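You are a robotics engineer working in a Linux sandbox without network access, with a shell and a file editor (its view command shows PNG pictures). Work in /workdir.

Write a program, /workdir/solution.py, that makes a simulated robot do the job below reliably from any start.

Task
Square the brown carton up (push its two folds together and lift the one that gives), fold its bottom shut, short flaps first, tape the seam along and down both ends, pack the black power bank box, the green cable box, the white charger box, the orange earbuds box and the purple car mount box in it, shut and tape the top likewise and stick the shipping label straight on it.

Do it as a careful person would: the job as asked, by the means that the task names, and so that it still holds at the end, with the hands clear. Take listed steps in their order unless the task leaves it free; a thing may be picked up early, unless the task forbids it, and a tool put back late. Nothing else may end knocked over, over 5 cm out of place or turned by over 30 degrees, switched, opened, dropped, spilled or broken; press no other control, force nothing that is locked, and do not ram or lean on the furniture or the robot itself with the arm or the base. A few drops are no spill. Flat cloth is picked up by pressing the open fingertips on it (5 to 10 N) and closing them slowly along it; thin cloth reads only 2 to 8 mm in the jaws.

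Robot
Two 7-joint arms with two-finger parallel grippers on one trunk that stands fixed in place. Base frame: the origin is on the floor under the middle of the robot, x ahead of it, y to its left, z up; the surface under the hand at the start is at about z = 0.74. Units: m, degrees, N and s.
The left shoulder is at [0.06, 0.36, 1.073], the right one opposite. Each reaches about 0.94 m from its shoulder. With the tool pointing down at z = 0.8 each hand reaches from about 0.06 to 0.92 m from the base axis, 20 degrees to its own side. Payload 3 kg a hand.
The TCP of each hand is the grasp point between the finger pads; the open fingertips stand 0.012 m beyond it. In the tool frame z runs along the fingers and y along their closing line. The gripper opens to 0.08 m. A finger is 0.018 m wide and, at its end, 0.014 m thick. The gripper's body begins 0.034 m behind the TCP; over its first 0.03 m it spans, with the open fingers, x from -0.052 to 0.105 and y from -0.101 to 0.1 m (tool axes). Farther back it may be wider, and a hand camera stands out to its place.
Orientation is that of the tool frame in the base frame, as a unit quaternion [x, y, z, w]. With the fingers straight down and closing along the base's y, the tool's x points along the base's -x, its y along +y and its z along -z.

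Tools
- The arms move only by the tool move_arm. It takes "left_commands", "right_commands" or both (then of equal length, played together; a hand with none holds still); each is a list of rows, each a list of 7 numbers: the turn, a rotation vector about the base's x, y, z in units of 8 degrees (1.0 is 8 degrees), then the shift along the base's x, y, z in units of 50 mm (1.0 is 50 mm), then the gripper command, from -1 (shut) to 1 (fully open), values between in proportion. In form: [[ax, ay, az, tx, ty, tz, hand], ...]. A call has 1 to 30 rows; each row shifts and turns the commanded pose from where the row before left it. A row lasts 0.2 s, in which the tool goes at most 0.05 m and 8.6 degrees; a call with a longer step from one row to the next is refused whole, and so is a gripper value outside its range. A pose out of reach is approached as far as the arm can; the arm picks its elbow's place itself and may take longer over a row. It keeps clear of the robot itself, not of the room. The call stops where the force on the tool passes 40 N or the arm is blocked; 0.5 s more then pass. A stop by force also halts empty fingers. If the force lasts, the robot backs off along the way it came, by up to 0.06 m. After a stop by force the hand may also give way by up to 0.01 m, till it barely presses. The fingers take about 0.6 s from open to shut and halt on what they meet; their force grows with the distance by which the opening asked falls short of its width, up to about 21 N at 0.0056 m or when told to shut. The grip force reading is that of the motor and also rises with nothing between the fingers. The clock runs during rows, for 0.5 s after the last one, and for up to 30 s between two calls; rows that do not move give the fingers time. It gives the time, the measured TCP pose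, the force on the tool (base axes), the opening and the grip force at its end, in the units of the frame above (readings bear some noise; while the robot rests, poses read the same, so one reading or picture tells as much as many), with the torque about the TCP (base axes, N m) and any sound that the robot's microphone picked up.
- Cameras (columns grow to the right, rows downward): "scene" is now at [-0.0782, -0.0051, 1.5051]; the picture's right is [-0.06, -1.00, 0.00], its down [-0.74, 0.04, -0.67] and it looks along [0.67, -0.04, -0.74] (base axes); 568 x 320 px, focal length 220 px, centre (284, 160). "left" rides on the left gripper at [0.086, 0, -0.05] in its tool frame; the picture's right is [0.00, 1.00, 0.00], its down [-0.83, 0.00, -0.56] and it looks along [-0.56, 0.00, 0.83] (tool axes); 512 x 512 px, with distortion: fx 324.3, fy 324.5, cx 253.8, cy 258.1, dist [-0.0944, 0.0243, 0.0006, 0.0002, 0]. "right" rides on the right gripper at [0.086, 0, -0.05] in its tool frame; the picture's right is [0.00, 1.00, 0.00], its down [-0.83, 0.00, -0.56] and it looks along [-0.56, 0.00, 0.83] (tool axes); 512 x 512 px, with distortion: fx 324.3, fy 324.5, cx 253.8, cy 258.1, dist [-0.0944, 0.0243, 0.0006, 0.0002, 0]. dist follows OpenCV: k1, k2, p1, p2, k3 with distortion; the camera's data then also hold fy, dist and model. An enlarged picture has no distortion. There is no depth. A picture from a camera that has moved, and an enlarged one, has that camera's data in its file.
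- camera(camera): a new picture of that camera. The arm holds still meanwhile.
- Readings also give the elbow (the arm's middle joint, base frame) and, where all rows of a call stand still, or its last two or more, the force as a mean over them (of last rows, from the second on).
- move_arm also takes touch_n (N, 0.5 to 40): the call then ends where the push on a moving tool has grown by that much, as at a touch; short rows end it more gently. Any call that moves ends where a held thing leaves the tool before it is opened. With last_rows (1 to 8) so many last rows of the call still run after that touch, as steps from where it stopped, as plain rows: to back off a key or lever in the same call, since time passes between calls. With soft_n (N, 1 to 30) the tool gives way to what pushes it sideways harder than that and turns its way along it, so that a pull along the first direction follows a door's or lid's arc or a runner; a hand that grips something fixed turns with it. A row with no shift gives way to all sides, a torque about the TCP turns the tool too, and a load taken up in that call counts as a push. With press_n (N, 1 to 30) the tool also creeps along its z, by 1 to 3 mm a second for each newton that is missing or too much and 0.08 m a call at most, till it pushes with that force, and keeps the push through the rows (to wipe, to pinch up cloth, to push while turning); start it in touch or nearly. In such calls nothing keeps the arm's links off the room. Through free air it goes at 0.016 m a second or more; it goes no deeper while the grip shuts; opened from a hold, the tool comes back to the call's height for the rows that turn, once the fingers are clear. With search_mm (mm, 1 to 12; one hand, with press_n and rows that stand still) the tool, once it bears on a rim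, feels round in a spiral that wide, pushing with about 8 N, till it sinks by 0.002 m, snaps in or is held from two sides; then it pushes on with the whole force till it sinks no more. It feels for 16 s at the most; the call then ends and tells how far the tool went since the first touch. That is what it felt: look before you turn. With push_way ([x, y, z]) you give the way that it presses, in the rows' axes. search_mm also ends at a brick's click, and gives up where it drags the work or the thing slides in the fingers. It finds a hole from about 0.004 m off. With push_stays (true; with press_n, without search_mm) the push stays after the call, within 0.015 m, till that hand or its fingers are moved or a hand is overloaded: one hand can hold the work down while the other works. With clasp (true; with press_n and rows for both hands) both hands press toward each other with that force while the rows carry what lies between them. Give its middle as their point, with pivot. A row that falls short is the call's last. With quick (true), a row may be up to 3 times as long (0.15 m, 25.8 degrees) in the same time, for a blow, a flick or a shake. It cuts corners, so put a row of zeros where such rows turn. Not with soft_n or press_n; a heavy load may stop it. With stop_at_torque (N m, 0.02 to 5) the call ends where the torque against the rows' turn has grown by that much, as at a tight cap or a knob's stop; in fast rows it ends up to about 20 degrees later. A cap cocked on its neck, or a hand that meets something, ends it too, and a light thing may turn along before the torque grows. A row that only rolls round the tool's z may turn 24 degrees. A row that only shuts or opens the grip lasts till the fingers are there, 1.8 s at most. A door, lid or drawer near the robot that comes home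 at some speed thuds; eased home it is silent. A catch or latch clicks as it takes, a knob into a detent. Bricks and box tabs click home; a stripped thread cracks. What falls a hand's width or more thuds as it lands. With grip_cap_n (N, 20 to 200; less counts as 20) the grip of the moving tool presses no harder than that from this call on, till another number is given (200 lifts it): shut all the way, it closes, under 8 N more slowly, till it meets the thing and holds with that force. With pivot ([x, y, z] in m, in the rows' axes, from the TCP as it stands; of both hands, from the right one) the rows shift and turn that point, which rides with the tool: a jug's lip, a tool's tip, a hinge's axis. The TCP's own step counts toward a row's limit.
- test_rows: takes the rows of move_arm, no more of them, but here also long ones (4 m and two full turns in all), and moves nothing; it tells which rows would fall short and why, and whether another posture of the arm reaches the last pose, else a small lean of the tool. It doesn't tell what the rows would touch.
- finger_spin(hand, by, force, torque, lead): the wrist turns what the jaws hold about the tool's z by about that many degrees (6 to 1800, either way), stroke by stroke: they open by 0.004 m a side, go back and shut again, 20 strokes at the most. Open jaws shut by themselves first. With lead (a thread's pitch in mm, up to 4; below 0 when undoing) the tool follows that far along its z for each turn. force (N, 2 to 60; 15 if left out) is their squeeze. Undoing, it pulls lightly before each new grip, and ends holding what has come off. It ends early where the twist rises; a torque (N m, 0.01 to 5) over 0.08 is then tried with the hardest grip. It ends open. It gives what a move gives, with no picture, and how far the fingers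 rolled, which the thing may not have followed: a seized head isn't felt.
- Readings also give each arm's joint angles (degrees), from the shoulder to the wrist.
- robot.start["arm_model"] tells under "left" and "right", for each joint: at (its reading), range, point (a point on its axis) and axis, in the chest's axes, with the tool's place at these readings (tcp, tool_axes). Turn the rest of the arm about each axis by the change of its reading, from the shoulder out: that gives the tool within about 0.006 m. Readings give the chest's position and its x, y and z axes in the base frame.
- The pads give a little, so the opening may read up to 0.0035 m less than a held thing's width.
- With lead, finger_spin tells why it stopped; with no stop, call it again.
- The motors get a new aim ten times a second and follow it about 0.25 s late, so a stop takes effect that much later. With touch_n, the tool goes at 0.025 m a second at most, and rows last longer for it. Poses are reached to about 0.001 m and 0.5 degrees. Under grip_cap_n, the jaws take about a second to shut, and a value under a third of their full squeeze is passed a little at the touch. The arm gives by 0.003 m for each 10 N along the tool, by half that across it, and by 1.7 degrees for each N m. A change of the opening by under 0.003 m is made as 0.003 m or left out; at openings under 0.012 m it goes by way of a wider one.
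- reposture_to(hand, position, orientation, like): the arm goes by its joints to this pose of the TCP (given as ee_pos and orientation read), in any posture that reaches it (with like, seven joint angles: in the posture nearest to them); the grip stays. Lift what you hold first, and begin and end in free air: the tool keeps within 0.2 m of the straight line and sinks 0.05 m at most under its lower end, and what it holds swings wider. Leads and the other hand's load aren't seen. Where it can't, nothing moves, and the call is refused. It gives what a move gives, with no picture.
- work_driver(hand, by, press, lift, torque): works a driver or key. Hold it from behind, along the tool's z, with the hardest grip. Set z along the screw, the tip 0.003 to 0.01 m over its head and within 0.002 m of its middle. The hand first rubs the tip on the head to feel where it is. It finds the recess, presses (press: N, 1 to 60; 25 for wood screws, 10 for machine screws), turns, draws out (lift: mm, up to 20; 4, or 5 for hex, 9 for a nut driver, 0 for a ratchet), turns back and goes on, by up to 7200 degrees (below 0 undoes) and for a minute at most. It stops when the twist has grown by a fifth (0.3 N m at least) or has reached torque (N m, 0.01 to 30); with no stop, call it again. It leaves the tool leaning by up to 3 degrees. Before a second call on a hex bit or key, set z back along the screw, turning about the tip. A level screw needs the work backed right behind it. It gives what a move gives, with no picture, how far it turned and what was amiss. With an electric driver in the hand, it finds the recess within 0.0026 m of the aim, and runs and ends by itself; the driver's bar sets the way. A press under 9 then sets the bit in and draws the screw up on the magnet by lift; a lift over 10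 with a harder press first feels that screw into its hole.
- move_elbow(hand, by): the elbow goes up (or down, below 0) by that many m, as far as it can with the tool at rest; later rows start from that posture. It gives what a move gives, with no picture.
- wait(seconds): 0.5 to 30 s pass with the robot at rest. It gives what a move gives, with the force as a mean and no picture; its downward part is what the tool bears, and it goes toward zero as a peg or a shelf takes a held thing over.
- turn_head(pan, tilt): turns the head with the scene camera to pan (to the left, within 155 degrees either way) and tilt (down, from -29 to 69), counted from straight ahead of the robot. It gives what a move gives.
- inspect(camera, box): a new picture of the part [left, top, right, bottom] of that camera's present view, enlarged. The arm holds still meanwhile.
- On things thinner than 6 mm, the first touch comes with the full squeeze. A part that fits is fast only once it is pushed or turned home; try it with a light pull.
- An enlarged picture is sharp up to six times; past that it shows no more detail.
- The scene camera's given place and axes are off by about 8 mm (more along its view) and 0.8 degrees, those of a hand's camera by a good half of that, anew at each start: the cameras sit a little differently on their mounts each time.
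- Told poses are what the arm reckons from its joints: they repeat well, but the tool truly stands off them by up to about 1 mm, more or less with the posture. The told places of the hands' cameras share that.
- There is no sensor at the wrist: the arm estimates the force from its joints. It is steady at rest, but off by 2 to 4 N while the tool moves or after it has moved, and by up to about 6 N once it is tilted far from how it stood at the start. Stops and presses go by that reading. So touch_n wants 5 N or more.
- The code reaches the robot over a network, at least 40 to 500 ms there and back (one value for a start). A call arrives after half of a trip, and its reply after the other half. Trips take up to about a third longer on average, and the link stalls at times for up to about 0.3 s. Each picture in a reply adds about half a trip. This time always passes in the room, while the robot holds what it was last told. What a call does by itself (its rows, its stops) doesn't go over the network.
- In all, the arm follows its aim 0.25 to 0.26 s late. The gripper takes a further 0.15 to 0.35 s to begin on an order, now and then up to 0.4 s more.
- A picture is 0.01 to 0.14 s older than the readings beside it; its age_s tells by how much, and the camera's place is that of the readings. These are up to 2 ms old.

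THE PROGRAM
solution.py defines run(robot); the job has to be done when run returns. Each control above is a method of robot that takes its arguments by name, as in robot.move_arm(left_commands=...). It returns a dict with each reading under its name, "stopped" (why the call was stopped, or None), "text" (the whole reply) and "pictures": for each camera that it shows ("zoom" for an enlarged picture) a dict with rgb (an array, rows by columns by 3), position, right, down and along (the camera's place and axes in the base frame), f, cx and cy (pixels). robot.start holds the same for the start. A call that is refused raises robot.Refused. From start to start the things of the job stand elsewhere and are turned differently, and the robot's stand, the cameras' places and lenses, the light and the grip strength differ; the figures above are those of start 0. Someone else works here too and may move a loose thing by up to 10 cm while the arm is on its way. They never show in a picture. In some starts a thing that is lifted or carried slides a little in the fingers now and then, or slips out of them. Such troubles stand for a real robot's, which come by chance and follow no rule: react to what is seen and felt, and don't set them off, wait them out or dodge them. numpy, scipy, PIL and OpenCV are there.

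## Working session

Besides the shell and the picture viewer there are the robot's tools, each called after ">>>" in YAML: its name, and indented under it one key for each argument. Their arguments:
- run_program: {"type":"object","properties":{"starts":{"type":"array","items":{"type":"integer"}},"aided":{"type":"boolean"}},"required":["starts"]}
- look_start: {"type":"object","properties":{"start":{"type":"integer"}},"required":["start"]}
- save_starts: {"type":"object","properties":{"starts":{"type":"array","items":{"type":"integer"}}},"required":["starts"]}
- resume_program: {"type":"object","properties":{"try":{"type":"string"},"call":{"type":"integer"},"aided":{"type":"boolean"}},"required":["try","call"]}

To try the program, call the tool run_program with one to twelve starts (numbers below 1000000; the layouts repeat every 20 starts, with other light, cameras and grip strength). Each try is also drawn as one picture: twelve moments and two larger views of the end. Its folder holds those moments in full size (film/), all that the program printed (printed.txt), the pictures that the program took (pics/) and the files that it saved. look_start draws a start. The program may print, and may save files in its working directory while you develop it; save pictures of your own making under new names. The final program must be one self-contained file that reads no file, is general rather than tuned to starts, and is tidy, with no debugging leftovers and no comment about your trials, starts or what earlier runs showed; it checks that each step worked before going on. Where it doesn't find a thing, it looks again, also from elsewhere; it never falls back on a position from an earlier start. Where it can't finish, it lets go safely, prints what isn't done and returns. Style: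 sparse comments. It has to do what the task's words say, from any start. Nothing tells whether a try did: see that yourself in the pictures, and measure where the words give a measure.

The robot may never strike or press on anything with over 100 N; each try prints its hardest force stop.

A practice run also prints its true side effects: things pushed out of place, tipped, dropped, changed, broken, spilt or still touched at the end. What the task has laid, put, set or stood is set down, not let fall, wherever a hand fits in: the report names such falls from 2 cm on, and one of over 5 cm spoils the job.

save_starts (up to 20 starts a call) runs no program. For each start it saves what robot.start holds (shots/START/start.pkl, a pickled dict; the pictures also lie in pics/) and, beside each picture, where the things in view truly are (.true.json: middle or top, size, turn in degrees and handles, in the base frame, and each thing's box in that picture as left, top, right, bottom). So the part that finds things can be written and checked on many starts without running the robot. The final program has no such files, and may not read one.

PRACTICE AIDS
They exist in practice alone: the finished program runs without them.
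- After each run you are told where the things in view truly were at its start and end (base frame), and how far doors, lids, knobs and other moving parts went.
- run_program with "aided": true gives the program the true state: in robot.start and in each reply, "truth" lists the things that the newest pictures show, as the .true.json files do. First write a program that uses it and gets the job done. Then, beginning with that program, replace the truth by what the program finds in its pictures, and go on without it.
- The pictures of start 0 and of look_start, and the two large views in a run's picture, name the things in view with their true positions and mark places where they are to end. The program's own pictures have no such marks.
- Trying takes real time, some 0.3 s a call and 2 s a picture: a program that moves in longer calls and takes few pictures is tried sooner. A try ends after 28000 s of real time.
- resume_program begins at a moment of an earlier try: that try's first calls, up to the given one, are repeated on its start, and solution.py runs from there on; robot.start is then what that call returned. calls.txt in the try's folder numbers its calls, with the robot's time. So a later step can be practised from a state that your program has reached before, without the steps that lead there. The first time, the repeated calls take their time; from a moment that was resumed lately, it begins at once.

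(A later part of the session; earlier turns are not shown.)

>>> run_program:
  starts: [38,35,24,23,20,29]
  aided: true

```text
start 38: the program ran to its end; ended at 226 s after 128 calls; force stops 0; side effects: order carton front bottom is still touched; picture: runs/087_start38/film.png
truly, at the start (base frame, m): brown carton middle [0.698, 0.043, 0.742], turned -81.0 degrees; black power bank box middle [0.592, 0.25, 0.762], turned -90.0 degrees; brown carton inside top [0.654, 0.036, 0.818], turned -81.0 degrees; green cable box middle [0.674, 0.362, 0.76], turned -90.0 degrees; white charger box middle [0.71, 0.253, 0.765], turned -88.0 degrees; orange earbuds box middle [0.789, 0.366, 0.763], turned -88.0 degrees; purple car mount box middle [0.807, 0.256, 0.765], turned -86.0 degrees; shipping label middle [0.674, -0.495, 0.815], turned -90.0 degrees; brown carton back bottom flap middle [0.635, -0.119, 0.751], turned to 0.0 degrees (shut 90.0, open 0.0); brown carton back wall middle [0.723, -0.104, 0.751], turned to 178.0 degrees (shut 90.0, open 0.0); red tape gun middle [0.691, -0.31, 0.769], turned 8.0 degrees; brown carton back top flap middle [0.81, -0.09, 0.751], turned to 0.0 degrees (shut 90.0, open 0.0); brown carton front bottom flap middle [0.611, 0.029, 0.742], turned to 0.0 degrees (shut 90.0, open 0.0); brown carton left bottom flap middle [0.609, 0.064, 0.748], turned to 0.0 degrees (shut 90.0, open 0.0); brown carton left wall middle [0.693, 0.078, 0.748], turned to 2.0 degrees (shut 90.0, open 0.0); picking mat middle [0.69, 0.308, 0.744], turned -88.0 degrees
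truly, at the end (base frame, m): brown carton middle [0.318, 0.142, 0.71], turned 100.0 degrees; black power bank box middle [0.592, 0.25, 0.762], turned -90.0 degrees; brown carton inside top [0.266, 0.092, 0.659], turned 100.0 degrees; green cable box middle [0.674, 0.362, 0.76], turned -90.0 degrees; white charger box middle [0.71, 0.253, 0.765], turned -88.0 degrees; orange earbuds box middle [0.789, 0.366, 0.763], turned -88.0 degrees; purple car mount box middle [0.807, 0.256, 0.765], turned -86.0 degrees; shipping label middle [0.674, -0.495, 0.815], turned -90.0 degrees; brown carton front top flap middle [0.405, 0.146, 0.695], turned to 1.3 degrees (shut 90.0, open 0.0); brown carton left top flap middle [0.409, 0.013, 0.705], turned to -0.8 degrees (shut 90.0, open 0.0); picking mat middle [0.69, 0.308, 0.744], turned -88.0 degrees; brown carton left wall middle [0.325, 0.01, 0.719], turned to 87.4 degrees (shut 90.0, open 0.0); red tape gun middle [0.563, -0.119, 0.769], turned -133.0 degrees; brown carton left bottom flap middle [0.274, 0.038, 0.704], turned to 89.7 degrees (shut 90.0, open 0.0); brown carton front bottom flap middle [0.263, 0.116, 0.689], turned to 88.5 degrees (shut 90.0, open 0.0); brown carton back top flap middle [0.389, 0.054, 0.574], turned to -0.3 degrees (shut 90.0, open 0.0)
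truly, parts that move: brown carton back bottom flap turns from 90 (shut) to 0 (open) degrees: 0 at the start, 0 to 90.3 on the way, 87.9 at the end; brown carton back wall turns from 90 (shut) to 0 (open) degrees: 178 at the start, 45 to 178 on the way, 90.4 at the end; brown carton back top flap turns from 90 (shut) to 0 (open) degrees: 0 at the start, -2.5 to 0.1 on the way, -0.3 at the end; brown carton front bottom flap turns from 90 (shut) to 0 (open) degrees: 0 at the start, 0 to 90.3 on the way, 88.5 at the end; brown carton left bottom flap turns from 90 (shut) to 0 (open) degrees: 0 at the start, 0 to 111.8 on the way, 89.7 at the end; brown carton left wall turns from 90 (shut) to 0 (open) degrees: 2 at the start, 2 to 135 on the way, 87.4 at the end; brown carton right bottom flap turns from 90 (shut) to 0 (open) degrees: -0 at the start, -0 to 119.8 on the way, 89.6 at the end; brown carton right wall turns from 90 (shut) to 0 (open) degrees: 2 at the start, 2 to 135 on the way, 87.4 at the end
.5, -4.4] M-0.82 g22.8  
#111 [0.05, 0.0115, 0.0, 5.0, 0.0] F[7.5, 3.1, 5.9] M-1.78 g28.4  
#112 [0.058, 0.0245, 5.0, 0.0, 0.0] F[0.9, 1.5, -5.6] M-0.43 g27.8  
#113 t195  | l [0.543, -0.01, 0.937] e[0, 0, -1] 0d F[0.2, 0.4, -1.4] g60.0/0 {'heard': 'snap'}
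#114 t197  | l [0.543, -0.003, 0.932] e[0, -1, 0] 0d F[-0.3, -0.2, 2.0] g60.0/0 
#115 t198  | l [0.543, -0.004, 0.932] e[0, -1, 4] 0d F[0.3, -0.2, 7.7] g60.0/0 
#116 t200  | l [0.543, -0.004, 0.932] e[0, -1, 5] 0d F[0.2, -1.1, 9.4] g60.0/0 
#117 t203  | l [0.55, 0.068, 0.931] e[0, -2, 4] 1d F[-2.5, -2.1, 7.4] g60.4/2 | r [0.723, 0.066, 1.108] e[-3, 2, -5] 3d F[-1.1, 5.5, -8.2] g22.0/19 
#118 t204  | l [0.55, 0.2, 0.966] e[-1, 0, 0] 0d F[0.0, 0.0, -2.9] g60.0/0 
#119 t209  | l [0.589, 0.205, 0.972] e[-1, 0, -1] 0d F[-0.2, 1.4, -1.8] g70.0/0 
   carton  [ [0.522, 0.15, 0.866] y179.0 t90] [i [0.521, 0.073, 0.911] y179.0 tNone] Bbf=88 fbf=88 lbf=90 lw=90 rbf=90 ltf=0 ftf=1
   flaps {'right': 88.0, 'left': 88.2} moved [-0.099  0.003] -1.0 True
#123 t211  | l [0.521, 0.138, 0.952] e[-1, 0, -1] 0d F[0.2, 0.7, 0.3] g70.0/0 
#124 t213  | l [0.521, 0.138, 0.934] e[-1, 0, -1] 0d F[0.7, -0.1, -1.4] g70.0/0 
#125 t214  | l [0.522, 0.138, 0.934] e[-1, 0, 3] 0d F[-1.3, -1.8, 6.2] g70.2/0 
#126 t216  | l [0.522, 0.138, 0.933] e[-1, 0, 5] 0d F[-0.5, -1.8, 11.8] g70.2/0 
#127 [0.02, 0.0125, 22.0, -2.5, 0.0] F[7.4, 2.9, -7.3] M-1.55 g35.0 rip, rip 
   joints [1, 5, 21, 138, 39, 36, -101] [-26, 23, 59, 125, 108, 58, 55]




































































































































































































































































































































































































































































































































































































































































































































































































































































































































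 FAILED 7 tape stopped in row 16 (right hand): the held thing left the tool; the commanded pose is now the measured one []

start 35: the program crashed; ended at 100 s after 66 calls; force stops 0; side effects: none; picture: runs/087_start35/film.png
truly, at the start (base frame, m): brown carton middle [0.595, 0.192, 0.742], turned -89.0 degrees; black power bank box middle [0.535, 0.4, 0.762], turned -92.0 degrees; brown carton inside top [0.55, 0.191, 0.818], turned -89.0 degrees; green cable box middle [0.62, 0.51, 0.76], turned -92.0 degrees; white charger box middle [0.653, 0.4, 0.765], turned -90.0 degrees; orange earbuds box middle [0.735, 0.51, 0.763], turned -90.0 degrees; purple car mount box middle [0.75, 0.4, 0.765], turned -88.0 degrees; shipping label middle [0.624, -0.345, 0.815], turned -90.0 degrees; red tape gun middle [0.633, -0.176, 0.769], turned 8.0 degrees; brown carton back top flap middle [0.686, 0.043, 0.751], turned to 0.0 degrees (shut 90.0, open 0.0); brown carton back wall middle [0.597, 0.042, 0.751], turned to 178.0 degrees (shut 90.0, open 0.0); picking mat middle [0.635, 0.455, 0.744], turned -90.0 degrees; brown carton back bottom flap middle [0.509, 0.04, 0.751], turned to 0.0 degrees (shut 90.0, open 0.0); brown carton front top flap middle [0.684, 0.193, 0.742], turned to 0.0 degrees (shut 90.0, open 0.0); brown carton left bottom flap middle [0.509, 0.226, 0.748], turned to 0.0 degrees (shut 90.0, open 0.0); brown carton left wall middle [0.594, 0.227, 0.748], turned to 2.0 degrees (shut 90.0, open 0.0)
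truly, at the end (base frame, m): brown carton middle [0.565, 0.199, 0.742], turned -89.0 degrees; black power bank box middle [0.535, 0.4, 0.762], turned -92.0 degrees; brown carton inside top [0.521, 0.199, 0.818], turned -89.0 degrees; green cable box middle [0.62, 0.51, 0.76], turned -92.0 degrees; white charger box middle [0.653, 0.4, 0.765], turned -90.0 degrees; orange earbuds box middle [0.735, 0.51, 0.763], turned -90.0 degrees; purple car mount box middle [0.75, 0.4, 0.765], turned -88.0 degrees; shipping label middle [0.624, -0.345, 0.815], turned -90.0 degrees; brown carton left top flap middle [0.65, 0.236, 0.748], turned to 0.1 degrees (shut 90.0, open 0.0); brown carton back bottom flap middle [0.479, 0.048, 0.751], turned to 0.1 degrees (shut 90.0, open 0.0); picking mat middle [0.635, 0.455, 0.744], turned -90.0 degrees; brown carton front top flap middle [0.654, 0.201, 0.742], turned to -0.0 degrees (shut 90.0, open 0.0); brown carton left wall middle [0.565, 0.234, 0.748], turned to 2.0 degrees (shut 90.0, open 0.0); brown carton front bottom flap middle [0.477, 0.198, 0.742], turned to 0.1 degrees (shut 90.0, open 0.0); brown carton left bottom flap middle [0.48, 0.233, 0.748], turned to 0.0 degrees (shut 90.0, open 0.0); brown carton back wall middle [0.568, 0.049, 0.751], turned to 178.0 degrees (shut 90.0, open 0.0)
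truly, parts that move: brown carton back top flap turns from 90 (shut) to 0 (open) degrees: 0 at the start, 0 to 0 on the way, 0 at the end; brown carton back wall turns from 90 (shut) to 0 (open) degrees: 178 at the start, 178 to 178 on the way, 178 at the end; brown carton back bottom flap turns from 90 (shut) to 0 (open) degrees: 0 at the start, 0 to 0.1 on the way, 0.1 at the end; brown carton front top flap turns from 90 (shut) to 0 (open) degrees: 0 at the start, 0 to 0 on the way, -0 at the end; brown carton left bottom flap turns from 90 (shut) to 0 (open) degrees: 0 at the start, 0 to 0 on the way, 0 at the end; brown carton left wall turns from 90 (shut) to 0 (open) degrees: 2 at the start, 2 to 2 on the way, 2 at the end; brown carton left top flap turns from 90 (shut) to 0 (open) degrees: 0 at the start, 0 to 0.1 on the way, 0.1 at the end; brown carton front bottom flap turns from 90 (shut) to 0 (open) degrees: 0 at the start, 0 to 0.1 on the way, 0.1 at the end
, -1] 0d F[-3.8, -1.6, -2.5] g60.0/0 | r [0.579, -0.023, 0.874] e[0, -1, 2] 0d F[-1.0, 1.0, 3.0] g60.0/0 
#51 t76 [0.035] | l [0.614, 0.188, 0.871] e[-2, 2, -1] 0d F[-3.2, -2.1, -2.4] g60.0/0 | r [0.572, -0.062, 0.873] e[0, -1, 1] 0d F[-0.5, 3.1, 2.7] g60.0/0 
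   carton  [i [0.521, 0.199, 0.818] y-89.0 tNone] Btf=0 Bw=178 ftf=-0 lbf=0 lw=2 ltf=0 fbf=0 rtf=0
   flaps {} moved [-0.051  0.122] -79.0 True
== checkpoint s4 call 54
===== 4 fold_shorts
#56 t86  | l [0.517, 0.343, 1.025] e[-2, 2, 0] 0d F[0.3, -0.3, -0.8] g0.0/19 | r [0.522, 0.056, 1.026] e[-2, -1, 1] 0d F[1.0, 0.4, 0.1] g0.0/27 
   joints [-3, -12, 5, 140, 1, 53, -178] [1, 20, 45, 105, -16, 61, 52]
#57 t88 [0.131, 0.058] | l [0.517, 0.332, 0.987] e[-2, 2, 0] 0d F[0.9, 0.0, -0.7] g0.0/19 | r [0.521, 0.067, 0.988] e[-2, -1, 1] 0d F[1.5, -1.3, 0.7] g0.0/26 
#58 t90  | l [0.517, 0.332, 0.987] e[-2, 2, 0] 0d F[0.9, -0.1, -0.7] g29.9/0 | r [0.521, 0.067, 0.988] e[-2, -1, 1] 0d F[1.6, -1.2, 0.8] g29.9/0 
#59 t91  | l [0.517, 0.332, 0.987] e[-2, 2, 0] 0d F[1.0, 0.0, -0.5] g55.1/0 | r [0.521, 0.067, 0.988] e[-2, -1, 1] 0d F[1.6, -1.2, 0.8] g55.1/0 
#60 t92  | l [0.517, 0.332, 0.987] e[-2, 2, 0] 0d F[1.0, 0.0, -0.9] g80.1/0 | r [0.521, 0.067, 0.988] e[-2, -1, 1] 0d F[1.6, -1.2, 0.8] g80.1/0 
#61 t97 [0.127, -0.018] | l [0.517, 0.328, 0.911] e[-1, 2, 0] 0d F[0.0, 0.3, -0.8] g80.1/0 | r [0.521, 0.072, 0.913] e[-2, 0, 2] 0d F[0.2, -0.1, 1.9] g80.1/0 
#62 t98 [0.127, 0.1] | l [0.518, 0.327, 1.028] e[-1, 1, -1] 0d F[0.7, 0.5, -1.1] g80.1/0 | r [0.521, 0.072, 1.03] e[-2, 0, 1] 0d F[1.4, 0.0, -0.8] g80.1/0 
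#63 t100  | l [0.687, 0.33, 1.048] e[-1, 1, -1] 0d F[1.3, 1.0, 0.6] g80.1/0 | r [0.351, 0.069, 1.05] e[-2, 0, 1] 0d F[0.9, 0.2, -0.7] g80.1/0 
   carton  [ [0.565, 0.199, 0.742] y-89.0 t0] [i [0.521, 0.199, 0.818] y-89.0 tNone] Bw=178 Bbf=0 ftf=-0 lbf=0 lw=2 ltf=0 fbf=0
   flaps {} moved [0. 0.] 0.0 True
== checkpoint s5 call 66
===== 5 fold_longs
Traceback (most recent call last):
  File "solution.py", line 4, in run
    Job(robot).chain()
    ~~~~~~~~~~~~~~~~^^
  File "/workdir/dev/job.py", line 460, in chain
    getattr(self, name)()
    ~~~~~~~~~~~~~~~~~~~^^
  File "/workdir/dev/job.py", line 172, in fold_longs
    rest = self.flaps['right'] - 1
           ~~~~~~~~~~^^^^^^^^^
KeyError: 'right'

start 24: the program ran to its end; ended at 219 s after 118 calls; force stops 0; side effects: none; picture: runs/087_start24/film.png
truly, at the start (base frame, m): brown carton middle [0.655, 0.14, 0.742], turned -90.0 degrees; black power bank box middle [0.585, 0.35, 0.762], turned -92.0 degrees; brown carton inside top [0.61, 0.14, 0.818], turned -90.0 degrees; green cable box middle [0.67, 0.46, 0.76], turned -92.0 degrees; white charger box middle [0.703, 0.35, 0.765], turned -90.0 degrees; orange earbuds box middle [0.785, 0.46, 0.763], turned -90.0 degrees; purple car mount box middle [0.8, 0.35, 0.765], turned -88.0 degrees; shipping label middle [0.674, -0.395, 0.815], turned -90.0 degrees; red tape gun middle [0.68, -0.235, 0.769], turned 10.0 degrees; brown carton back wall middle [0.655, -0.01, 0.751], turned to 178.0 degrees (shut 90.0, open 0.0); brown carton back top flap middle [0.744, -0.01, 0.751], turned to 0.0 degrees (shut 90.0, open 0.0); brown carton back bottom flap middle [0.566, -0.01, 0.751], turned to 0.0 degrees (shut 90.0, open 0.0);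 brown carton left bottom flap middle [0.57, 0.175, 0.748], turned to 0.0 degrees (shut 90.0, open 0.0); picking mat middle [0.685, 0.405, 0.744], turned -90.0 degrees; label feeder middle [0.7, -0.395, 0.777], turned -90.0 degrees; brown carton front bottom flap middle [0.566, 0.14, 0.742], turned to 0.0 degrees (shut 90.0, open 0.0)
truly, at the end (base frame, m): brown carton middle [0.254, 0.131, 0.456], turned 14.0 degrees; black power bank box middle [0.585, 0.35, 0.762], turned -92.0 degrees; green cable box middle [0.67, 0.46, 0.76], turned -92.0 degrees; white charger box middle [0.703, 0.35, 0.765], turned -90.0 degrees; orange earbuds box middle [0.785, 0.46, 0.763], turned -90.0 degrees; purple car mount box middle [0.8, 0.35, 0.765], turned -88.0 degrees; shipping label middle [0.674, -0.395, 0.815], turned -90.0 degrees; red tape gun middle [0.811, 0.054, 0.782], turned 143.0 degrees; brown carton left top flap middle [0.297, 0.046, 0.583], turned to 0.4 degrees (shut 90.0, open 0.0); leaflet middle [1.021, 0.066, 0.873], turned -85.0 degrees; picking mat middle [0.685, 0.405, 0.744], turned -90.0 degrees
truly, parts that move: brown carton back wall turns from 90 (shut) to 0 (open) degrees: 178 at the start, 45 to 178 on the way, 90.6 at the end; brown carton back top flap turns from 90 (shut) to 0 (open) degrees: 0 at the start, -2.3 to 0.9 on the way, 0.9 at the end; brown carton back bottom flap turns from 90 (shut) to 0 (open) degrees: 0 at the start, 0 to 90.3 on the way, 86.6 at the end; brown carton left bottom flap turns from 90 (shut) to 0 (open) degrees: 0 at the start, 0 to 116.4 on the way, 89.5 at the end; brown carton front bottom flap turns from 90 (shut) to 0 (open) degrees: 0 at the start, 0 to 90.3 on the way, 87.2 at the end; brown carton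 left wall turns from 90 (shut) to 0 (open) degrees: 2 at the start, 2 to 135 on the way, 89.4 at the end; brown carton left top flap turns from 90 (shut) to 0 (open) degrees: 0 at the start, 0 to 0.4 on the way, 0.4 at the end; brown carton front top flap turns from 90 (shut) to 0 (open) degrees: 0 at the start, -0.1 to 0.6 on the way, 0.6 at the end
.002 0.966] 89 True
== checkpoint s7 call 102
===== 7 tape
#103 [0.14, -0.054, 45.0] F[5.1, 5.4, -6.7] M0.07 g21.8  
   joints [16, 14, 20, 123, -7, 43, 30] [-3, 78, 40, 43, 70, 55, 104]
#104 [0.1238, -0.054, 45.0, 1.0, 0.0] F[9.8, 5.1, -6.7] M-0.36 g22.2  
#105 [0.1238, -0.054, 45.0, 3.0, 2.5] F[10.5, 4.6, -7.0] M-0.4 g23.0  
#106 [0.1238, -0.052, 45.0, 4.0, -2.5] F[10.5, 5.8, -7.7] M-0.46 g23.4  
#107 [0.1238, -0.054, 45.0, 5.0, 2.5] F[10.7, 5.6, -7.5] M-0.74 g23.4  
#108 [0.1238, -0.052, 45.0, 6.0, -2.5] F[9.6, 5.0, -5.8] M-0.5 g24.2  
#109 [0.1238, -0.054, 45.0, 7.0, 2.5] F[10.0, 4.7, -6.9] M-0.48 g24.2  
#110 [0.1238, -0.052, 45.0, 8.0, -2.5] F[9.4, 5.9, -7.9] M-0.49 g24.6  
#111 [0.1238, -0.054, 45.0, 9.0, 2.5] F[11.2, 4.6, -6.5] M-0.6 g25.0  
#112 [0.1238, -0.015, 40.0, 10.0, 0.0] F[10.0, 6.7, -7.5] M-0.55 g25.4 rip, rip 
#113 [0.1238, 0.0025, 25.0, 10.5, 0.0] F[8.1, 3.9, -5.9] M-0.43 g25.4 rip 
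#114 [0.1209, 0.0096, -18.0, 11.0, 0.0] F[9.3, 6.2, -7.2] M-0.37 g25.0 rip 
#115 [0.1138, 0.0115, -20.0, 10.0, 0.0] F[10.6, 6.0, -5.5] M-0.46 g25.4  
#116 [0.05, 0.0115, 0.0, 10.0, 0.0] F[14.3, 4.3, 6.6] M-1.56 g33.5  
#117 [0.058, 0.0245, 5.0, 0.0, 0.0] F[6.2, 6.2, -3.8] M-0.03 g30.8  
#118 t219  | l [0.522, 0.035, 0.938] e[-2, 0, 0] 0d F[-0.6, -0.5, -0.7] g60.1/0 {'stopped': 'stopped in row 3 (right hand): the held thing left the tool; the commanded pose is now the', 'heard': 'snap'}
   joints [15, 14, 20, 123, -6, 44, 30] [-30, 43, 61, 102, 91, 49, 49]




































































































































































































































































































































































































































































































































































































































































































































































































































































































































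 FAILED 7 tape stopped in row 3 (right hand): the held thing left the tool; the commanded pose is now the measured one []

start 23: the program ran to its end; ended at 99 s after 61 calls; force stops 0; side effects: order carton left bottom is still touched; order carton right bottom is still touched; picture: runs/087_start23/film.png
truly, at the start (base frame, m): brown carton middle [0.609, -0.03, 0.742], turned -91.0 degrees; black power bank box middle [0.485, 0.193, 0.762], turned -90.0 degrees; brown carton inside top [0.565, -0.03, 0.818], turned -91.0 degrees; green cable box middle [0.566, 0.306, 0.76], turned -90.0 degrees; white charger box middle [0.603, 0.197, 0.765], turned -88.0 degrees; orange earbuds box middle [0.681, 0.31, 0.763], turned -88.0 degrees; purple car mount box middle [0.7, 0.2, 0.765], turned -86.0 degrees; shipping label middle [0.598, -0.551, 0.815], turned -96.0 degrees; picking mat middle [0.583, 0.251, 0.744], turned -88.0 degrees; brown carton back wall middle [0.607, -0.18, 0.751], turned to 178.0 degrees (shut 90.0, open 0.0); red tape gun middle [0.596, -0.371, 0.769], turned 13.0 degrees; brown carton back top flap middle [0.696, -0.181, 0.751], turned to 0.0 degrees (shut 90.0, open 0.0); brown carton back bottom flap middle [0.519, -0.179, 0.751], turned to 0.0 degrees (shut 90.0, open 0.0); brown carton front top flap middle [0.698, -0.031, 0.742], turned to 0.0 degrees (shut 90.0, open 0.0); brown carton left wall middle [0.61, 0.005, 0.748], turned to 2.0 degrees (shut 90.0, open 0.0); brown carton left top flap middle [0.695, 0.004, 0.748], turned to 0.0 degrees (shut 90.0, open 0.0)
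truly, at the end (base frame, m): brown carton middle [0.515, 0.006, 0.866], turned 170.0 degrees; black power bank box middle [0.485, 0.193, 0.762], turned -90.0 degrees; brown carton inside top [0.502, -0.07, 0.911], turned 170.0 degrees; green cable box middle [0.566, 0.306, 0.76], turned -90.0 degrees; white charger box middle [0.603, 0.197, 0.765], turned -88.0 degrees; orange earbuds box middle [0.681, 0.31, 0.763], turned -88.0 degrees; purple car mount box middle [0.7, 0.2, 0.765], turned -86.0 degrees; shipping label middle [0.598, -0.551, 0.815], turned -96.0 degrees; brown carton left bottom flap middle [0.584, -0.084, 0.94], turned to 44.8 degrees (shut 90.0, open 0.0); brown carton right bottom flap middle [0.414, -0.055, 0.942], turned to 40.0 degrees (shut 90.0, open 0.0); brown carton left wall middle [0.611, -0.089, 0.866], turned to 88.9 degrees (shut 90.0, open 0.0); brown carton right wall middle [0.39, -0.051, 0.866], turned to 88.9 degrees (shut 90.0, open 0.0); brown carton front bottom flap middle [0.515, 0.006, 0.955], turned to 0.1 degrees (shut 90.0, open 0.0); brown carton back bottom flap middle [0.486, -0.145, 0.955], turned to 0.0 degrees (shut 90.0, open 0.0); brown carton back wall middle [0.486, -0.145, 0.866], turned to 91.1 degrees (shut 90.0, open 0.0); brown carton left top flap middle [0.611, -0.089, 0.782], turned to 0.0 degrees (shut 90.0, open 0.0)
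truly, parts that move: brown carton back wall turns from 90 (shut) to 0 (open) degrees: 178 at the start, 45 to 178 on the way, 91.1 at the end; brown carton back top flap turns from 90 (shut) to 0 (open) degrees: 0 at the start, 0 to 0.2 on the way, 0.2 at the end; brown carton back bottom flap turns from 90 (shut) to 0 (open) degrees: 0 at the start, 0 to 0 on the way, 0 at the end; brown carton front top flap turns from 90 (shut) to 0 (open) degrees: 0 at the start, 0 to 0.1 on the way, 0.1 at the end; brown carton left wall turns from 90 (shut) to 0 (open) degrees: 2 at the start, 2 to 135 on the way, 88.9 at the end; brown carton left top flap turns from 90 (shut) to 0 (open) degrees: 0 at the start, 0 to 0 on the way, 0 at the end; brown carton right wall turns from 90 (shut) to 0 (open) degrees: 2 at the start, 2 to 135 on the way, 88.9 at the end; brown carton right bottom flap turns from 90 (shut) to 0 (open) degrees: -0 at the start, -0 to 40 on the way, 40 at the end
e[-2, 0, 1] 0d F[3.2, 2.4, -0.1] g60.1/0 
   carton  [ [0.512, 0.006, 0.866] y170.0 t90] [i [0.499, -0.069, 0.911] y170.0 tNone] Bw=91 Btf=0 Bbf=0 ftf=0 lw=89 ltf=0 fbf=0 lbf=0
   flaps {'right': 0.0, 'left': 0.1} moved [-0.0012  0.0008] 0.0 True
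== checkpoint s4 call 54
===== 4 fold_shorts
#56 t92  | l [0.359, -0.044, 1.025] e[-1, 0, 0] 0d F[0.5, -1.2, -0.6] g0.0/26 | r [0.636, -0.093, 1.026] e[-3, 0, 1] 0d F[2.1, -0.3, 3.0] g0.0/27 
   joints [20, -6, 33, 131, 4, 54, -49] [15, 17, 11, 102, -3, 60, -53]
#57 t94 [0.131, 0.058] | l [0.37, -0.047, 0.987] e[0, 0, 0] 0d F[-2.7, 0.3, -3.2] g0.0/26 | r [0.626, -0.092, 0.988] e[-2, 0, 1] 0d F[2.3, 0.0, 1.8] g0.0/27 
#58 t95  | l [0.369, -0.047, 0.986] e[-1, 0, -1] 0d F[-4.9, 0.4, -3.6] g29.5/0 | r [0.626, -0.092, 0.988] e[-2, -1, 1] 0d F[4.6, -0.6, 1.2] g29.5/0 
#59 t96  | l [0.368, -0.046, 0.986] e[-2, 0, -1] 0d F[-5.8, 0.3, -3.8] g54.0/0 | r [0.627, -0.092, 0.988] e[-1, -1, 1] 0d F[5.0, -0.7, 0.7] g54.0/0 
#60 t98  | l [0.368, -0.046, 0.987] e[-2, 0, 0] 0d F[-6.7, 0.7, -3.1] g79.2/0 | r [0.627, -0.093, 0.988] e[-1, -1, 1] 1d F[6.8, -0.9, 0.1] g79.2/0 
#61 t99 [0.127, -0.018] | l [0.376, -0.048, 0.976] e[2, -1, 65] 0d F[-5.7, 0.7, -2.7] g79.6/0 | r [0.617, -0.09, 0.975] e[-7, 1, 64] 1d F[6.1, -0.5, 2.9] g79.6/0 {'left hand out of reach, approached as far as the arm can': 'row 2 (row 2: the arm would meet the other arm; short by 0.003 m and 0.0 degrees)'}
   joints [19, 2, 33, 132, -2, 47, -47] [12, 18, 15, 110, -6, 52, -50]




































































































































































































































































































































































































































































































































































































































































































































































































































































































































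 FAILED 4 fold_shorts row 2 (row 2: the arm would meet the other arm; short by 0.003 m and 0.0 degrees) []

start 20: the program ran to its end; ended at 311 s after 173 calls; force stops 1, the hardest at 40 N; side effects: order carton front top is still touched; picture: runs/087_start20/film.png
truly, at the start (base frame, m): brown carton middle [0.542, 0.046, 0.742], turned -91.0 degrees; black power bank box middle [0.491, 0.251, 0.762], turned -92.0 degrees; brown carton inside top [0.497, 0.047, 0.818], turned -91.0 degrees; green cable box middle [0.576, 0.361, 0.76], turned -92.0 degrees; white charger box middle [0.609, 0.251, 0.765], turned -90.0 degrees; orange earbuds box middle [0.691, 0.361, 0.763], turned -90.0 degrees; purple car mount box middle [0.706, 0.251, 0.765], turned -88.0 degrees; shipping label middle [0.578, -0.502, 0.815], turned -92.0 degrees; picking mat middle [0.591, 0.306, 0.744], turned -90.0 degrees; red tape gun middle [0.6, -0.319, 0.769], turned 11.0 degrees; brown carton back top flap middle [0.627, -0.106, 0.751], turned to 0.0 degrees (shut 90.0, open 0.0); brown carton back wall middle [0.538, -0.104, 0.751], turned to 178.0 degrees (shut 90.0, open 0.0); brown carton left wall middle [0.542, 0.081, 0.748], turned to 2.0 degrees (shut 90.0, open 0.0); brown carton left bottom flap middle [0.457, 0.083, 0.748], turned to 0.0 degrees (shut 90.0, open 0.0); brown carton left top flap middle [0.627, 0.079, 0.748], turned to 0.0 degrees (shut 90.0, open 0.0); leaflet middle [0.89, -0.035, 0.873], turned -90.0 degrees
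truly, at the end (base frame, m): brown carton middle [0.498, 0.05, 0.792], turned -10.0 degrees; black power bank box middle [0.491, 0.251, 0.762], turned -92.0 degrees; green cable box middle [0.576, 0.361, 0.76], turned -92.0 degrees; white charger box middle [0.609, 0.251, 0.765], turned -90.0 degrees; orange earbuds box middle [0.691, 0.361, 0.763], turned -90.0 degrees; purple car mount box middle [0.706, 0.251, 0.765], turned -88.0 degrees; shipping label middle [0.578, -0.502, 0.815], turned -92.0 degrees; brown carton back top flap middle [0.471, -0.097, 0.887], turned to 0.9 degrees (shut 90.0, open 0.0); brown carton front top flap middle [0.498, 0.052, 0.881], turned to 2.6 degrees (shut 90.0, open 0.0); brown carton back wall middle [0.471, -0.101, 0.798], turned to 90.5 degrees (shut 90.0, open 0.0); brown carton left top flap middle [0.375, -0.002, 0.88], turned to 0.1 degrees (shut 90.0, open 0.0); brown carton right top flap middle [0.595, -0.043, 0.88], turned to 0.0 degrees (shut 90.0, open 0.0); brown carton left wall middle [0.374, -0.005, 0.795], turned to 89.5 degrees (shut 90.0, open 0.0); brown carton back bottom flap middle [0.477, -0.066, 0.745], turned to 87.8 degrees (shut 90.0, open 0.0); brown carton right wall middle [0.594, -0.046, 0.795], turned to 89.5 degrees (shut 90.0, open 0.0); brown carton left bottom flap middle [0.411, -0.014, 0.748], turned to 89.6 degrees (shut 90.0, open 0.0)
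truly, parts that move: brown carton back top flap turns from 90 (shut) to 0 (open) degrees: 0 at the start, -2.4 to 5.8 on the way, 0.9 at the end; brown carton back wall turns from 90 (shut) to 0 (open) degrees: 178 at the start, 45 to 178 on the way, 90.5 at the end; brown carton left wall turns from 90 (shut) to 0 (open) degrees: 2 at the start, 2 to 135 on the way, 89.5 at the end; brown carton left bottom flap turns from 90 (shut) to 0 (open) degrees: 0 at the start, 0 to 114.9 on the way, 89.6 at the end; brown carton left top flap turns from 90 (shut) to 0 (open) degrees: 0 at the start, 0 to 0.1 on the way, 0.1 at the end; brown carton right top flap turns from 90 (shut) to 0 (open) degrees: -0 at the start, -0 to -0 on the way, 0 at the end; brown carton right wall turns from 90 (shut) to 0 (open) degrees: 2 at the start, 2 to 135 on the way, 89.5 at the end; brown carton right bottom flap turns from 90 (shut) to 0 (open) degrees: -0 at the start, -0 to 116.8 on the way, 89.6 at the end
0, 5, 0] 0d F[3.2, 8.8, 1.2] g60.1/0 | r [0.516, -0.116, 0.862] e[-3, -4, -4] 2d F[1.0, -6.6, 0.9] g60.1/0 
   joints [-3, 37, 16, 118, 82, 74, 27] [-42, 40, 50, 136, 91, 51, 15]
#166 t300 [-0.005] | l [0.55, 0.061, 0.856] e[1, 5, 2] 0d F[2.9, 11.0, 8.3] g59.8/0 | r [0.516, -0.117, 0.852] e[-3, -4, -2] 2d F[0.3, -7.8, 7.5] g59.8/0 
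#167 t301 [0.035] | l [0.556, 0.097, 0.854] e[-1, 2, 0] 0d F[1.3, 3.0, 1.5] g60.0/0 | r [0.509, -0.152, 0.851] e[-3, 0, -3] 2d F[1.5, 0.0, 1.4] g60.0/0 
#168 t303  | l [0.556, 0.127, 1.004] e[0, 2, 0] 0d F[1.7, 2.1, 0.5] g60.0/0 | r [0.508, -0.183, 1.0] e[-4, -1, -4] 2d F[2.0, -0.4, -0.3] g60.0/0 
   carton  [ [0.498, 0.058, 0.798] y-10.0 t92] [i [0.485, -0.015, 0.751] y-10.0 tNone] Btf=1 Bw=90 ltf=0 rtf=0 rw=90 fbf=88 ftf=1
   flaps {'right': 1.3, 'left': 1.1} moved [-0.0009  0.0049] 0.0 True
== checkpoint s10 call 171
===== 10 splay
#172 t310  | l [0.495, 0.047, 0.961] e[-1, 2, 0] 0d F[1.4, 0.2, 2.8] g60.0/0 | r [0.47, -0.074, 0.958] e[-5, 1, -3] 2d F[-1.6, -1.9, 0.1] g60.0/0 
   joints [8, 5, 26, 131, 11, 40, -74] [-41, -4, 74, 140, 19, 36, -59]
#173 t311 [-7] | l [0.496, 0.044, 0.932] e[1, 0, 16] 0d F[0.3, 1.1, 7.8] g60.1/0 | r [0.471, -0.075, 0.913] e[-4, 0, -3] 2d F[-0.4, 0.2, -0.6] g60.0/0 {'stopped': 'stopped in row 3 (left hand): the force on the tool passed its limit at 40 N (the readings'}
   joints [9, 9, 25, 132, 9, 36, -73] [-35, 12, 67, 142, -7, 27, -41]




































































































































































































































































































































































































































































































































































































































































































































































































































































































































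 FAILED 10 splay stopped in row 3 (left hand): the force on the tool passed its limit at 40 N (the readings are from after the stop); the commanded pose is now the measured one []

start 29: the program ran to its end; ended at 156 s after 94 calls; force stops 0; side effects: order carton back bottom is still touched; order carton front bottom is still touched; tape gun is still touched; picture: runs/087_start29/film.png
truly, at the start (base frame, m): brown carton middle [0.553, 0.175, 0.742], turned -111.0 degrees; black power bank box middle [0.484, 0.394, 0.762], turned -89.0 degrees; brown carton inside top [0.511, 0.191, 0.818], turned -111.0 degrees; green cable box middle [0.564, 0.508, 0.76], turned -89.0 degrees; white charger box middle [0.602, 0.399, 0.765], turned -87.0 degrees; orange earbuds box middle [0.679, 0.513, 0.763], turned -87.0 degrees; purple car mount box middle [0.699, 0.404, 0.765], turned -85.0 degrees; shipping label middle [0.557, -0.355, 0.815], turned -83.0 degrees; picking mat middle [0.581, 0.453, 0.744], turned -87.0 degrees; brown carton left bottom flap middle [0.486, 0.238, 0.748], turned to 0.0 degrees (shut 90.0, open 0.0); brown carton back top flap middle [0.583, 0.003, 0.751], turned to 0.0 degrees (shut 90.0, open 0.0); brown carton back wall middle [0.5, 0.035, 0.751], turned to 178.0 degrees (shut 90.0, open 0.0); brown carton front bottom flap middle [0.47, 0.206, 0.742], turned to 0.0 degrees (shut 90.0, open 0.0); red tape gun middle [0.568, -0.194, 0.769], turned 5.0 degrees; brown carton left wall middle [0.565, 0.208, 0.748], turned to 2.0 degrees (shut 90.0, open 0.0); brown carton back bottom flap middle [0.416, 0.066, 0.751], turned to 0.0 degrees (shut 90.0, open 0.0)
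truly, at the end (base frame, m): brown carton middle [0.525, 0.149, 0.866], turned 169.0 degrees; black power bank box middle [0.484, 0.394, 0.762], turned -89.0 degrees; brown carton inside top [0.51, 0.074, 0.911], turned 169.0 degrees; green cable box middle [0.564, 0.508, 0.76], turned -89.0 degrees; white charger box middle [0.602, 0.399, 0.765], turned -87.0 degrees; orange earbuds box middle [0.679, 0.513, 0.763], turned -87.0 degrees; purple car mount box middle [0.699, 0.404, 0.765], turned -85.0 degrees; shipping label middle [0.557, -0.355, 0.815], turned -83.0 degrees; brown carton right bottom flap middle [0.435, 0.087, 0.913], turned to 89.6 degrees (shut 90.0, open 0.0); red tape gun middle [0.622, -0.193, 0.9], turned -110.0 degrees; brown carton back bottom flap middle [0.499, 0.036, 0.919], turned to 86.5 degrees (shut 90.0, open 0.0); brown carton right wall middle [0.398, 0.095, 0.866], turned to 88.4 degrees (shut 90.0, open 0.0); brown carton front bottom flap middle [0.517, 0.112, 0.919], turned to 87.3 degrees (shut 90.0, open 0.0); brown carton back wall middle [0.491, -0.001, 0.866], turned to 91.6 degrees (shut 90.0, open 0.0); brown carton left bottom flap middle [0.58, 0.061, 0.913], turned to 89.6 degrees (shut 90.0, open 0.0); brown carton right top flap middle [0.398, 0.095, 0.781], turned to 0.0 degrees (shut 90.0, open 0.0)
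truly, parts that move: brown carton left bottom flap turns from 90 (shut) to 0 (open) degrees: 0 at the start, 0 to 112.2 on the way, 89.6 at the end; brown carton back top flap turns from 90 (shut) to 0 (open) degrees: 0 at the start, -2.6 to 0 on the way, -2.5 at the end; brown carton back wall turns from 90 (shut) to 0 (open) degrees: 178 at the start, 45 to 178 on the way, 91.6 at the end; brown carton front bottom flap turns from 90 (shut) to 0 (open) degrees: 0 at the start, 0 to 90.3 on the way, 87.3 at the end; brown carton left wall turns from 90 (shut) to 0 (open) degrees: 2 at the start, 2 to 135 on the way, 88.4 at the end; brown carton back bottom flap turns from 90 (shut) to 0 (open) degrees: 0 at the start, 0 to 90.3 on the way, 86.5 at the end; brown carton left top flap turns from 90 (shut) to 0 (open) degrees: 0 at the start, 0 to 0 on the way, 0 at the end; brown carton front top flap turns from 90 (shut) to 0 (open) degrees: 0 at the start, 0 to 0.5 on the way, 0.5 at the end
1] e[-2, 0, 5] 0d F[-5.4, 1.5, 12.5] g0.0/21 
#78 t128  | l [0.437, 0.079, 0.934] e[-2, -1, 8] 0d F[-2.9, -1.6, 2.2] g19.6/0 
#79 t130  | r [0.554, -0.112, 1.019] e[-2, 1, 1] 0d F[1.9, 2.4, 3.7] g0.0/21 
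   carton  [ [0.524, 0.149, 0.866] y169.0 t90] [i [0.51, 0.074, 0.911] y169.0 tNone] lbf=90 Btf=-2 Bw=92 fbf=87 Bbf=86 rbf=90 rw=88 rtf=0
   flaps {'left': 87.3, 'right': 86.5} moved [0.0009 0.0063] -1.0 True
== checkpoint s6 call 82
===== 6 take_gun
#83 t136  | r [0.534, -0.213, 0.876] e[-3, 1, 1] 0d F[0.0, 1.3, 1.4] g54.6/0 
#86 t138  | r [0.534, -0.214, 0.776] e[-2, 0, 1] 0d F[-1.4, 1.3, 1.7] g54.6/0 
#87 t141  | r [0.534, -0.213, 0.777] e[-3, 0, 2] 0d F[-2.0, 2.2, 1.6] g24.1/19 
#88 t144  | r [0.534, -0.214, 0.876] e[-3, 0, 1] 0d F[-0.4, 0.8, -3.9] g22.0/22 
#89 t146  | r [0.535, -0.213, 1.017] e[-2, 0, 2] 0d F[-0.9, 0.1, -5.2] g22.0/21 
#90 t152  | r [0.612, -0.172, 0.987] e[-1, 1, 0] 1d F[2.5, 2.7, -2.5] g22.0/21 
   joints [14, -1, 22, 142, 1, 38, 26] [-64, 72, 86, 145, 21, -33, 79]
   grasp in gun [-0.035  -0.0162  0.0065] droop 4.4 twist 0.6 roller [ 0.578 -0.204  0.813] 73 True
#93 t155  | r [0.612, -0.173, 0.94] e[-2, 0, 1] 0d F[2.6, 3.2, -2.4] g22.0/21 
#94 t156  | r [0.61, -0.173, 0.931] e[-3, 0, 5] 0d F[1.1, 2.5, 0.1] g22.0/22 {'right hand out of reach, approached as far as the arm can': 'row 3 (row 3: joint 6 at its end (1 is at the shoulder); short by 0.005 m and 0.0 degrees)'}
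   joints [14, -1, 22, 142, 1, 38, 26] [-58, 64, 73, 145, 4, -33, 97]




































































































































































































































































































































































































































































































































































































































































































































































































































































































































 FAILED 6 take_gun row 3 (row 3: joint 6 at its end (1 is at the shoulder); short by 0.005 m and 0.0 degrees) []
```

```bash
cd /workdir
grep -v '^$' runs/087_start35/printed.txt | sed -n '/centre_blank/,/stand_up/p' | cut -c1-200 | head -32; echo; grep -v '^$' runs/087_start38/printed.txt | sed -n '/5 fold_longs/,/#113/p' | cut -c1-190
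```

```text
===== 1 centre_blank
#22 t29  | l [0.594, 0.237, 0.863] e[-1, 0, 1] 0d F[0.4, -1.8, 0.4] g39.9/0 | r [0.598, -0.003, 0.867] e[-1, 0, 2] 0d F[0.5, -1.1, 1.0] g39.9/0 
#26 t31 [0.05] | l [0.594, 0.238, 0.813] e[0, 1, 1] 0d F[0.2, -0.3, 1.0] g39.9/0 | r [0.598, -0.003, 0.817] e[-1, 0, 2] 0d F[-1.2, -0.3, -0.1] g39.9/0 
#27 t32 [0.008] | l [0.594, 0.237, 0.77] e[-1, 0, 0] 0d F[0.3, 0.2, -0.1] g39.9/0 | r [0.598, -0.003, 0.775] e[-1, 0, 2] 0d F[0.4, -0.1, 0.9] g39.9/0 
#28 t33 [-0.003] | l [0.594, 0.238, 0.762] e[-1, 1, 3] 0d F[-2.1, 0.5, 7.6] g39.9/0 | r [0.598, -0.003, 0.764] e[-1, 0, 2] 0d F[1.3, -0.5, 4.5] g39.9/0 
#29 t35 [-0.003] | l [0.56, 0.24, 0.762] e[0, 0, 3] 0d F[1.9, -0.7, 5.8] g39.8/0 | r [0.559, -0.001, 0.765] e[-1, -1, 3] 0d F[4.4, 0.5, 3.5] g39.8/0 
#30 t36 [0.1] | l [0.559, 0.241, 0.862] e[-1, 1, 0] 0d F[-0.1, 0.1, -1.2] g39.9/0 | r [0.558, -0.0, 0.866] e[-2, 0, 1] 0d F[0.1, 0.2, -0.9] g39.9/0 
   off [0.005 0.   ] 1.0 True
== checkpoint s2 call 33
===== 2 open_blank
#34 t38 [0, 0, 0, 0.008, 0.02] | l [0.552, 0.323, 0.774] e[-1, 1, 0] 0d F[0.5, -1.0, -0.7] g39.9/0 | r [0.559, -0.078, 0.777] e[-1, 0, 2] 0d F[0.1, -0.2, 0.5] g39.9/0 
#35 t40 [0, 0, 0, -0.001] | l [0.552, 0.316, 0.754] e[-1, 3, 1] 0d F[0.3, 3.9, -0.4] g39.9/0 | r [0.558, -0.071, 0.757] e[-1, -2, 1] 0d F[1.4, -6.0, 0.9] g39.9/0 
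#36 t43 [22, 13, 0, -0.001] | l [0.552, 0.308, 0.803] e[-1, 1, 0] 0d F[0.3, -0.4, -0.3] g39.9/0 | r [0.559, -0.068, 0.778] e[-1, -1, 2] 0d F[-0.3, -0.1, -2.7] g39.9/0 
#37 t46 [60, 24] | l [0.552, 0.297, 0.842] e[-1, 2, 0] 0d F[0.6, -0.9, 0.6] g39.9/0 | r [0.558, -0.042, 0.838] e[-2, 0, 1] 0d F[0.4, -1.4, -1.1] g39.9/0 
#39 t54 [134, 60, 0.5] | l [0.552, 0.274, 0.936] e[-1, 1, 1] 0d F[-1.3, -1.1, -1.4] g39.9/0 | r [0.556, 0.098, 0.889] e[-1, 0, 1] 0d F[-1.6, 1.3, -0.1] g39.9/0 
#40 t57 [88, 76, 1] | l [0.553, 0.277, 0.965] e[-1, 1, 0] 0d F[0.1, 0.0, -0.2] g39.9/0 | r [0.557, 0.057, 0.774] e[-1, 0, 1] 0d F[0.1, 1.3, 1.1] g39.9/0 
#41 t59  | l [0.552, 0.326, 0.965] e[-1, 1, 0] 0d F[0.6, -1.5, -0.4] g39.9/0 | r [0.556, 0.027, 0.773] e[-1, 0, 1] 0d F[-0.2, 0.7, 0.6] g39.9/0 
#42 t60  | l [0.552, 0.367, 0.985] e[-1, 1, 0] 0d F[-0.2, -0.5, -0.7] g39.9/0 | r [0.555, 0.018, 0.913] e[-2, 0, 1] 0d F[-0.4, 0.7, 0.2] g39.9/0 
   carton  [ [0.565, 0.199, 0.742] y-89.0 t0] [i [0.521, 0.199, 0.818] y-89.0 tNone] Btf=0 Bw=178 Bbf=0 ftf=-0 lw=2 fbf=0
== checkpoint s3 call 45
===== 3 stand_up

===== 5 fold_longs
#67 t105  | l [0.615, 0.016, 1.028] e[0, -1, -1] 0d F[-0.7, 0.5, -0.5] g80.0/0 | r [0.678, -0.118, 1.033] e[0, -2, 2] 0d F[-2.1, 3.3, -1.4] g0.0/28 
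#68 t108  | l [0.615, 0.016, 0.922] e[0, -1, 0] 0d F[-0.3, -0.3, 0.8] g79.8/0 
#69 t111  | r [0.685, -0.082, 0.992] e[1, -4, 5] 0d F[-0.7, 1.7, 6.7] g0.0/28 
#70 t113  | l [0.576, 0.146, 1.038] e[0, 0, -1] 0d F[-1.3, 1.4, -2.5] g80.0/0 
#71 t116  | r [0.689, -0.06, 0.933] e[1, -3, 5] 0d F[0.5, 2.1, 7.1] g0.0/28 
   joints [4, 4, 18, 119, -2, 57, -76] [-17, 37, 42, 108, 48, 28, -107]
#72 t120  | l [0.569, 0.165, 1.031] e[-1, 0, -1] 0d F[-2.4, 1.1, -1.5] g0.0/28 
#73 t122  | l [0.552, 0.064, 1.031] e[0, -2, -1] 0d F[-1.2, 0.3, -2.9] g0.0/28 
   carton  [ [0.625, 0.053, 0.866] y170.0 t90] [i [0.612, -0.022, 0.911] y170.0 tNone] Bbf=90 Bw=91 fbf=0 lbf=90 lw=89 rbf=90 rw=89 ltf=0
   flaps {'right': 90.3, 'left': 0.1} moved [0.0039 0.0007] 0.0 True
#77 t128  | l [0.542, -0.012, 0.93] e[-1, -2, 4] 0d F[-4.4, 1.5, 8.1] g0.0/28 
#78 t130  | l [0.542, -0.013, 0.934] e[-2, -3, 8] 0d F[-1.1, -1.4, 1.8] g19.8/0 
#79 t132  | r [0.662, -0.207, 1.019] e[0, -2, 1] 0d F[-2.9, 3.6, -3.3] g0.0/28 
   carton  [ [0.627, 0.059, 0.866] y169.0 t90] [i [0.612, -0.016, 0.911] y169.0 tNone] Bbf=86 Bw=91 Btf=-2 fbf=87 lbf=90 rbf=90 rw=89 rtf=0
   flaps {'right': 85.6, 'left': 86.7} moved [-0.001   0.0059] -1.0 True
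== checkpoint s6 call 82
===== 6 take_gun
#83 t139  | r [0.661, -0.333, 0.877] e[0, -2, 2] 0d F[-1.1, -0.1, -1.3] g55.0/0 
#86 t141  | r [0.661, -0.333, 0.777] e[0, -2, 2] 0d F[-0.7, 1.0, -3.2] g55.0/0 
#87 t144  | r [0.661, -0.332, 0.778] e[0, -2, 3] 1d F[-0.4, 2.9, -2.3] g24.0/21 
#88 t147  | r [0.661, -0.333, 0.877] e[0, -2, 2] 0d F[-1.0, 1.8, -6.8] g22.0/21 
#89 t148  | r [0.66, -0.333, 1.017] e[0, -2, 2] 0d F[-1.9, 1.2, -4.8] g22.0/21 
#90 t154  | r [0.646, -0.292, 0.988] e[0, -3, 1] 0d F[-2.4, 2.1, -7.9] g22.0/21 
   joints [19, 21, 20, 113, -10, 47, 34] [-28, 9, 28, 133, 110, 43, 28]
   grasp in gun [-0.0331 -0.0166  0.0067] droop -1.1 twist 0.9 roller [ 0.6   -0.337  0.822] 67 True
#93 t155  | r [0.646, -0.292, 0.939] e[1, -3, 1] 0d F[-0.9, 1.0, -5.7] g22.0/21 
#94 t157  | r [0.646, -0.292, 0.925] e[1, -3, 1] 0d F[-2.1, 0.9, -7.1] g22.0/21 
#95 t159  | r [0.646, -0.293, 0.929] e[1, -3, 4] 0d F[-1.3, 2.1, 5.0] g22.0/21 
#96 t160  | r [0.646, -0.292, 0.948] e[1, -3, 1] 0d F[-1.6, 2.8, -5.9] g22.0/22 
   grasp in gun [-0.0327 -0.0166  0.0066] droop -4.1 twist 0.3 roller [ 0.617 -0.317  0.775] 75 True
   joints [19, 21, 20, 113, -10, 47, 34] [-35, 18, 30, 133, 115, 56, 14]
#99 t162  | r [0.646, -0.292, 1.145] e[1, -2, 1] 0d F[-1.5, 2.4, -6.5] g22.0/21 
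#100 t164  | r [0.845, -0.07, 1.127] e[1, -2, 1] 1d F[-1.8, 5.4, -8.0] g22.0/21 
   joints [19, 21, 20, 113, -10, 47, 34] [-12, 52, 36, 67, 78, 59, 79]
   grasp in gun [-0.033  -0.0177  0.0067] droop -3.8 twist 0.5 roller [ 0.773 -0.049  0.966] 89 True
== checkpoint s7 call 102
===== 7 tape
#103 [0.14, -0.054, 45.0] F[-2.6, 2.5, -8.6] M-0.3 g22.0  
   joints [19, 21, 20, 113, -10, 47, 34] [-2, 80, 30, 36, 72, 63, 110]
#104 [0.1238, -0.054, 45.0, 1.0, 0.0] F[0.6, 4.2, -8.2] M-0.48 g22.0  
#105 [0.1238, -0.054, 45.0, 3.0, 2.5] F[2.9, 3.7, -8.1] M-0.78 g22.2  
#106 [0.1238, -0.052, 45.0, 4.0, -2.5] F[4.3, 3.1, -8.7] M-0.95 g22.4 rip 
#107 [0.1238, -0.015, 40.0, 5.0, 0.0] F[2.0, 3.4, -7.0] M-0.58 g22.6 rip, rip 
#108 [0.1238, 0.0025, 25.0, 5.5, 0.0] F[1.2, 4.2, -8.0] M-0.28 g22.4 rip 
#109 [0.1209, 0.0096, -18.0, 6.0, 0.0] F[2.8, 2.8, -8.6] M-0.83 g22.6  
#110 [0.1138, 0.0115, -20.0, 5.0, 0.0] F[2.3, 2.5, -4.4] M-0.82 g22.8  
#111 [0.05, 0.0115, 0.0, 5.0, 0.0] F[7.5, 3.1, 5.9] M-1.78 g28.4  
#112 [0.058, 0.0245, 5.0, 0.0, 0.0] F[0.9, 1.5, -5.6] M-0.43 g27.8  
#113 t195  | l [0.543, -0.01, 0.937] e[0, 0, -1] 0d F[0.2, 0.4, -1.4] g60.0/0 {'heard': 'snap'}
```

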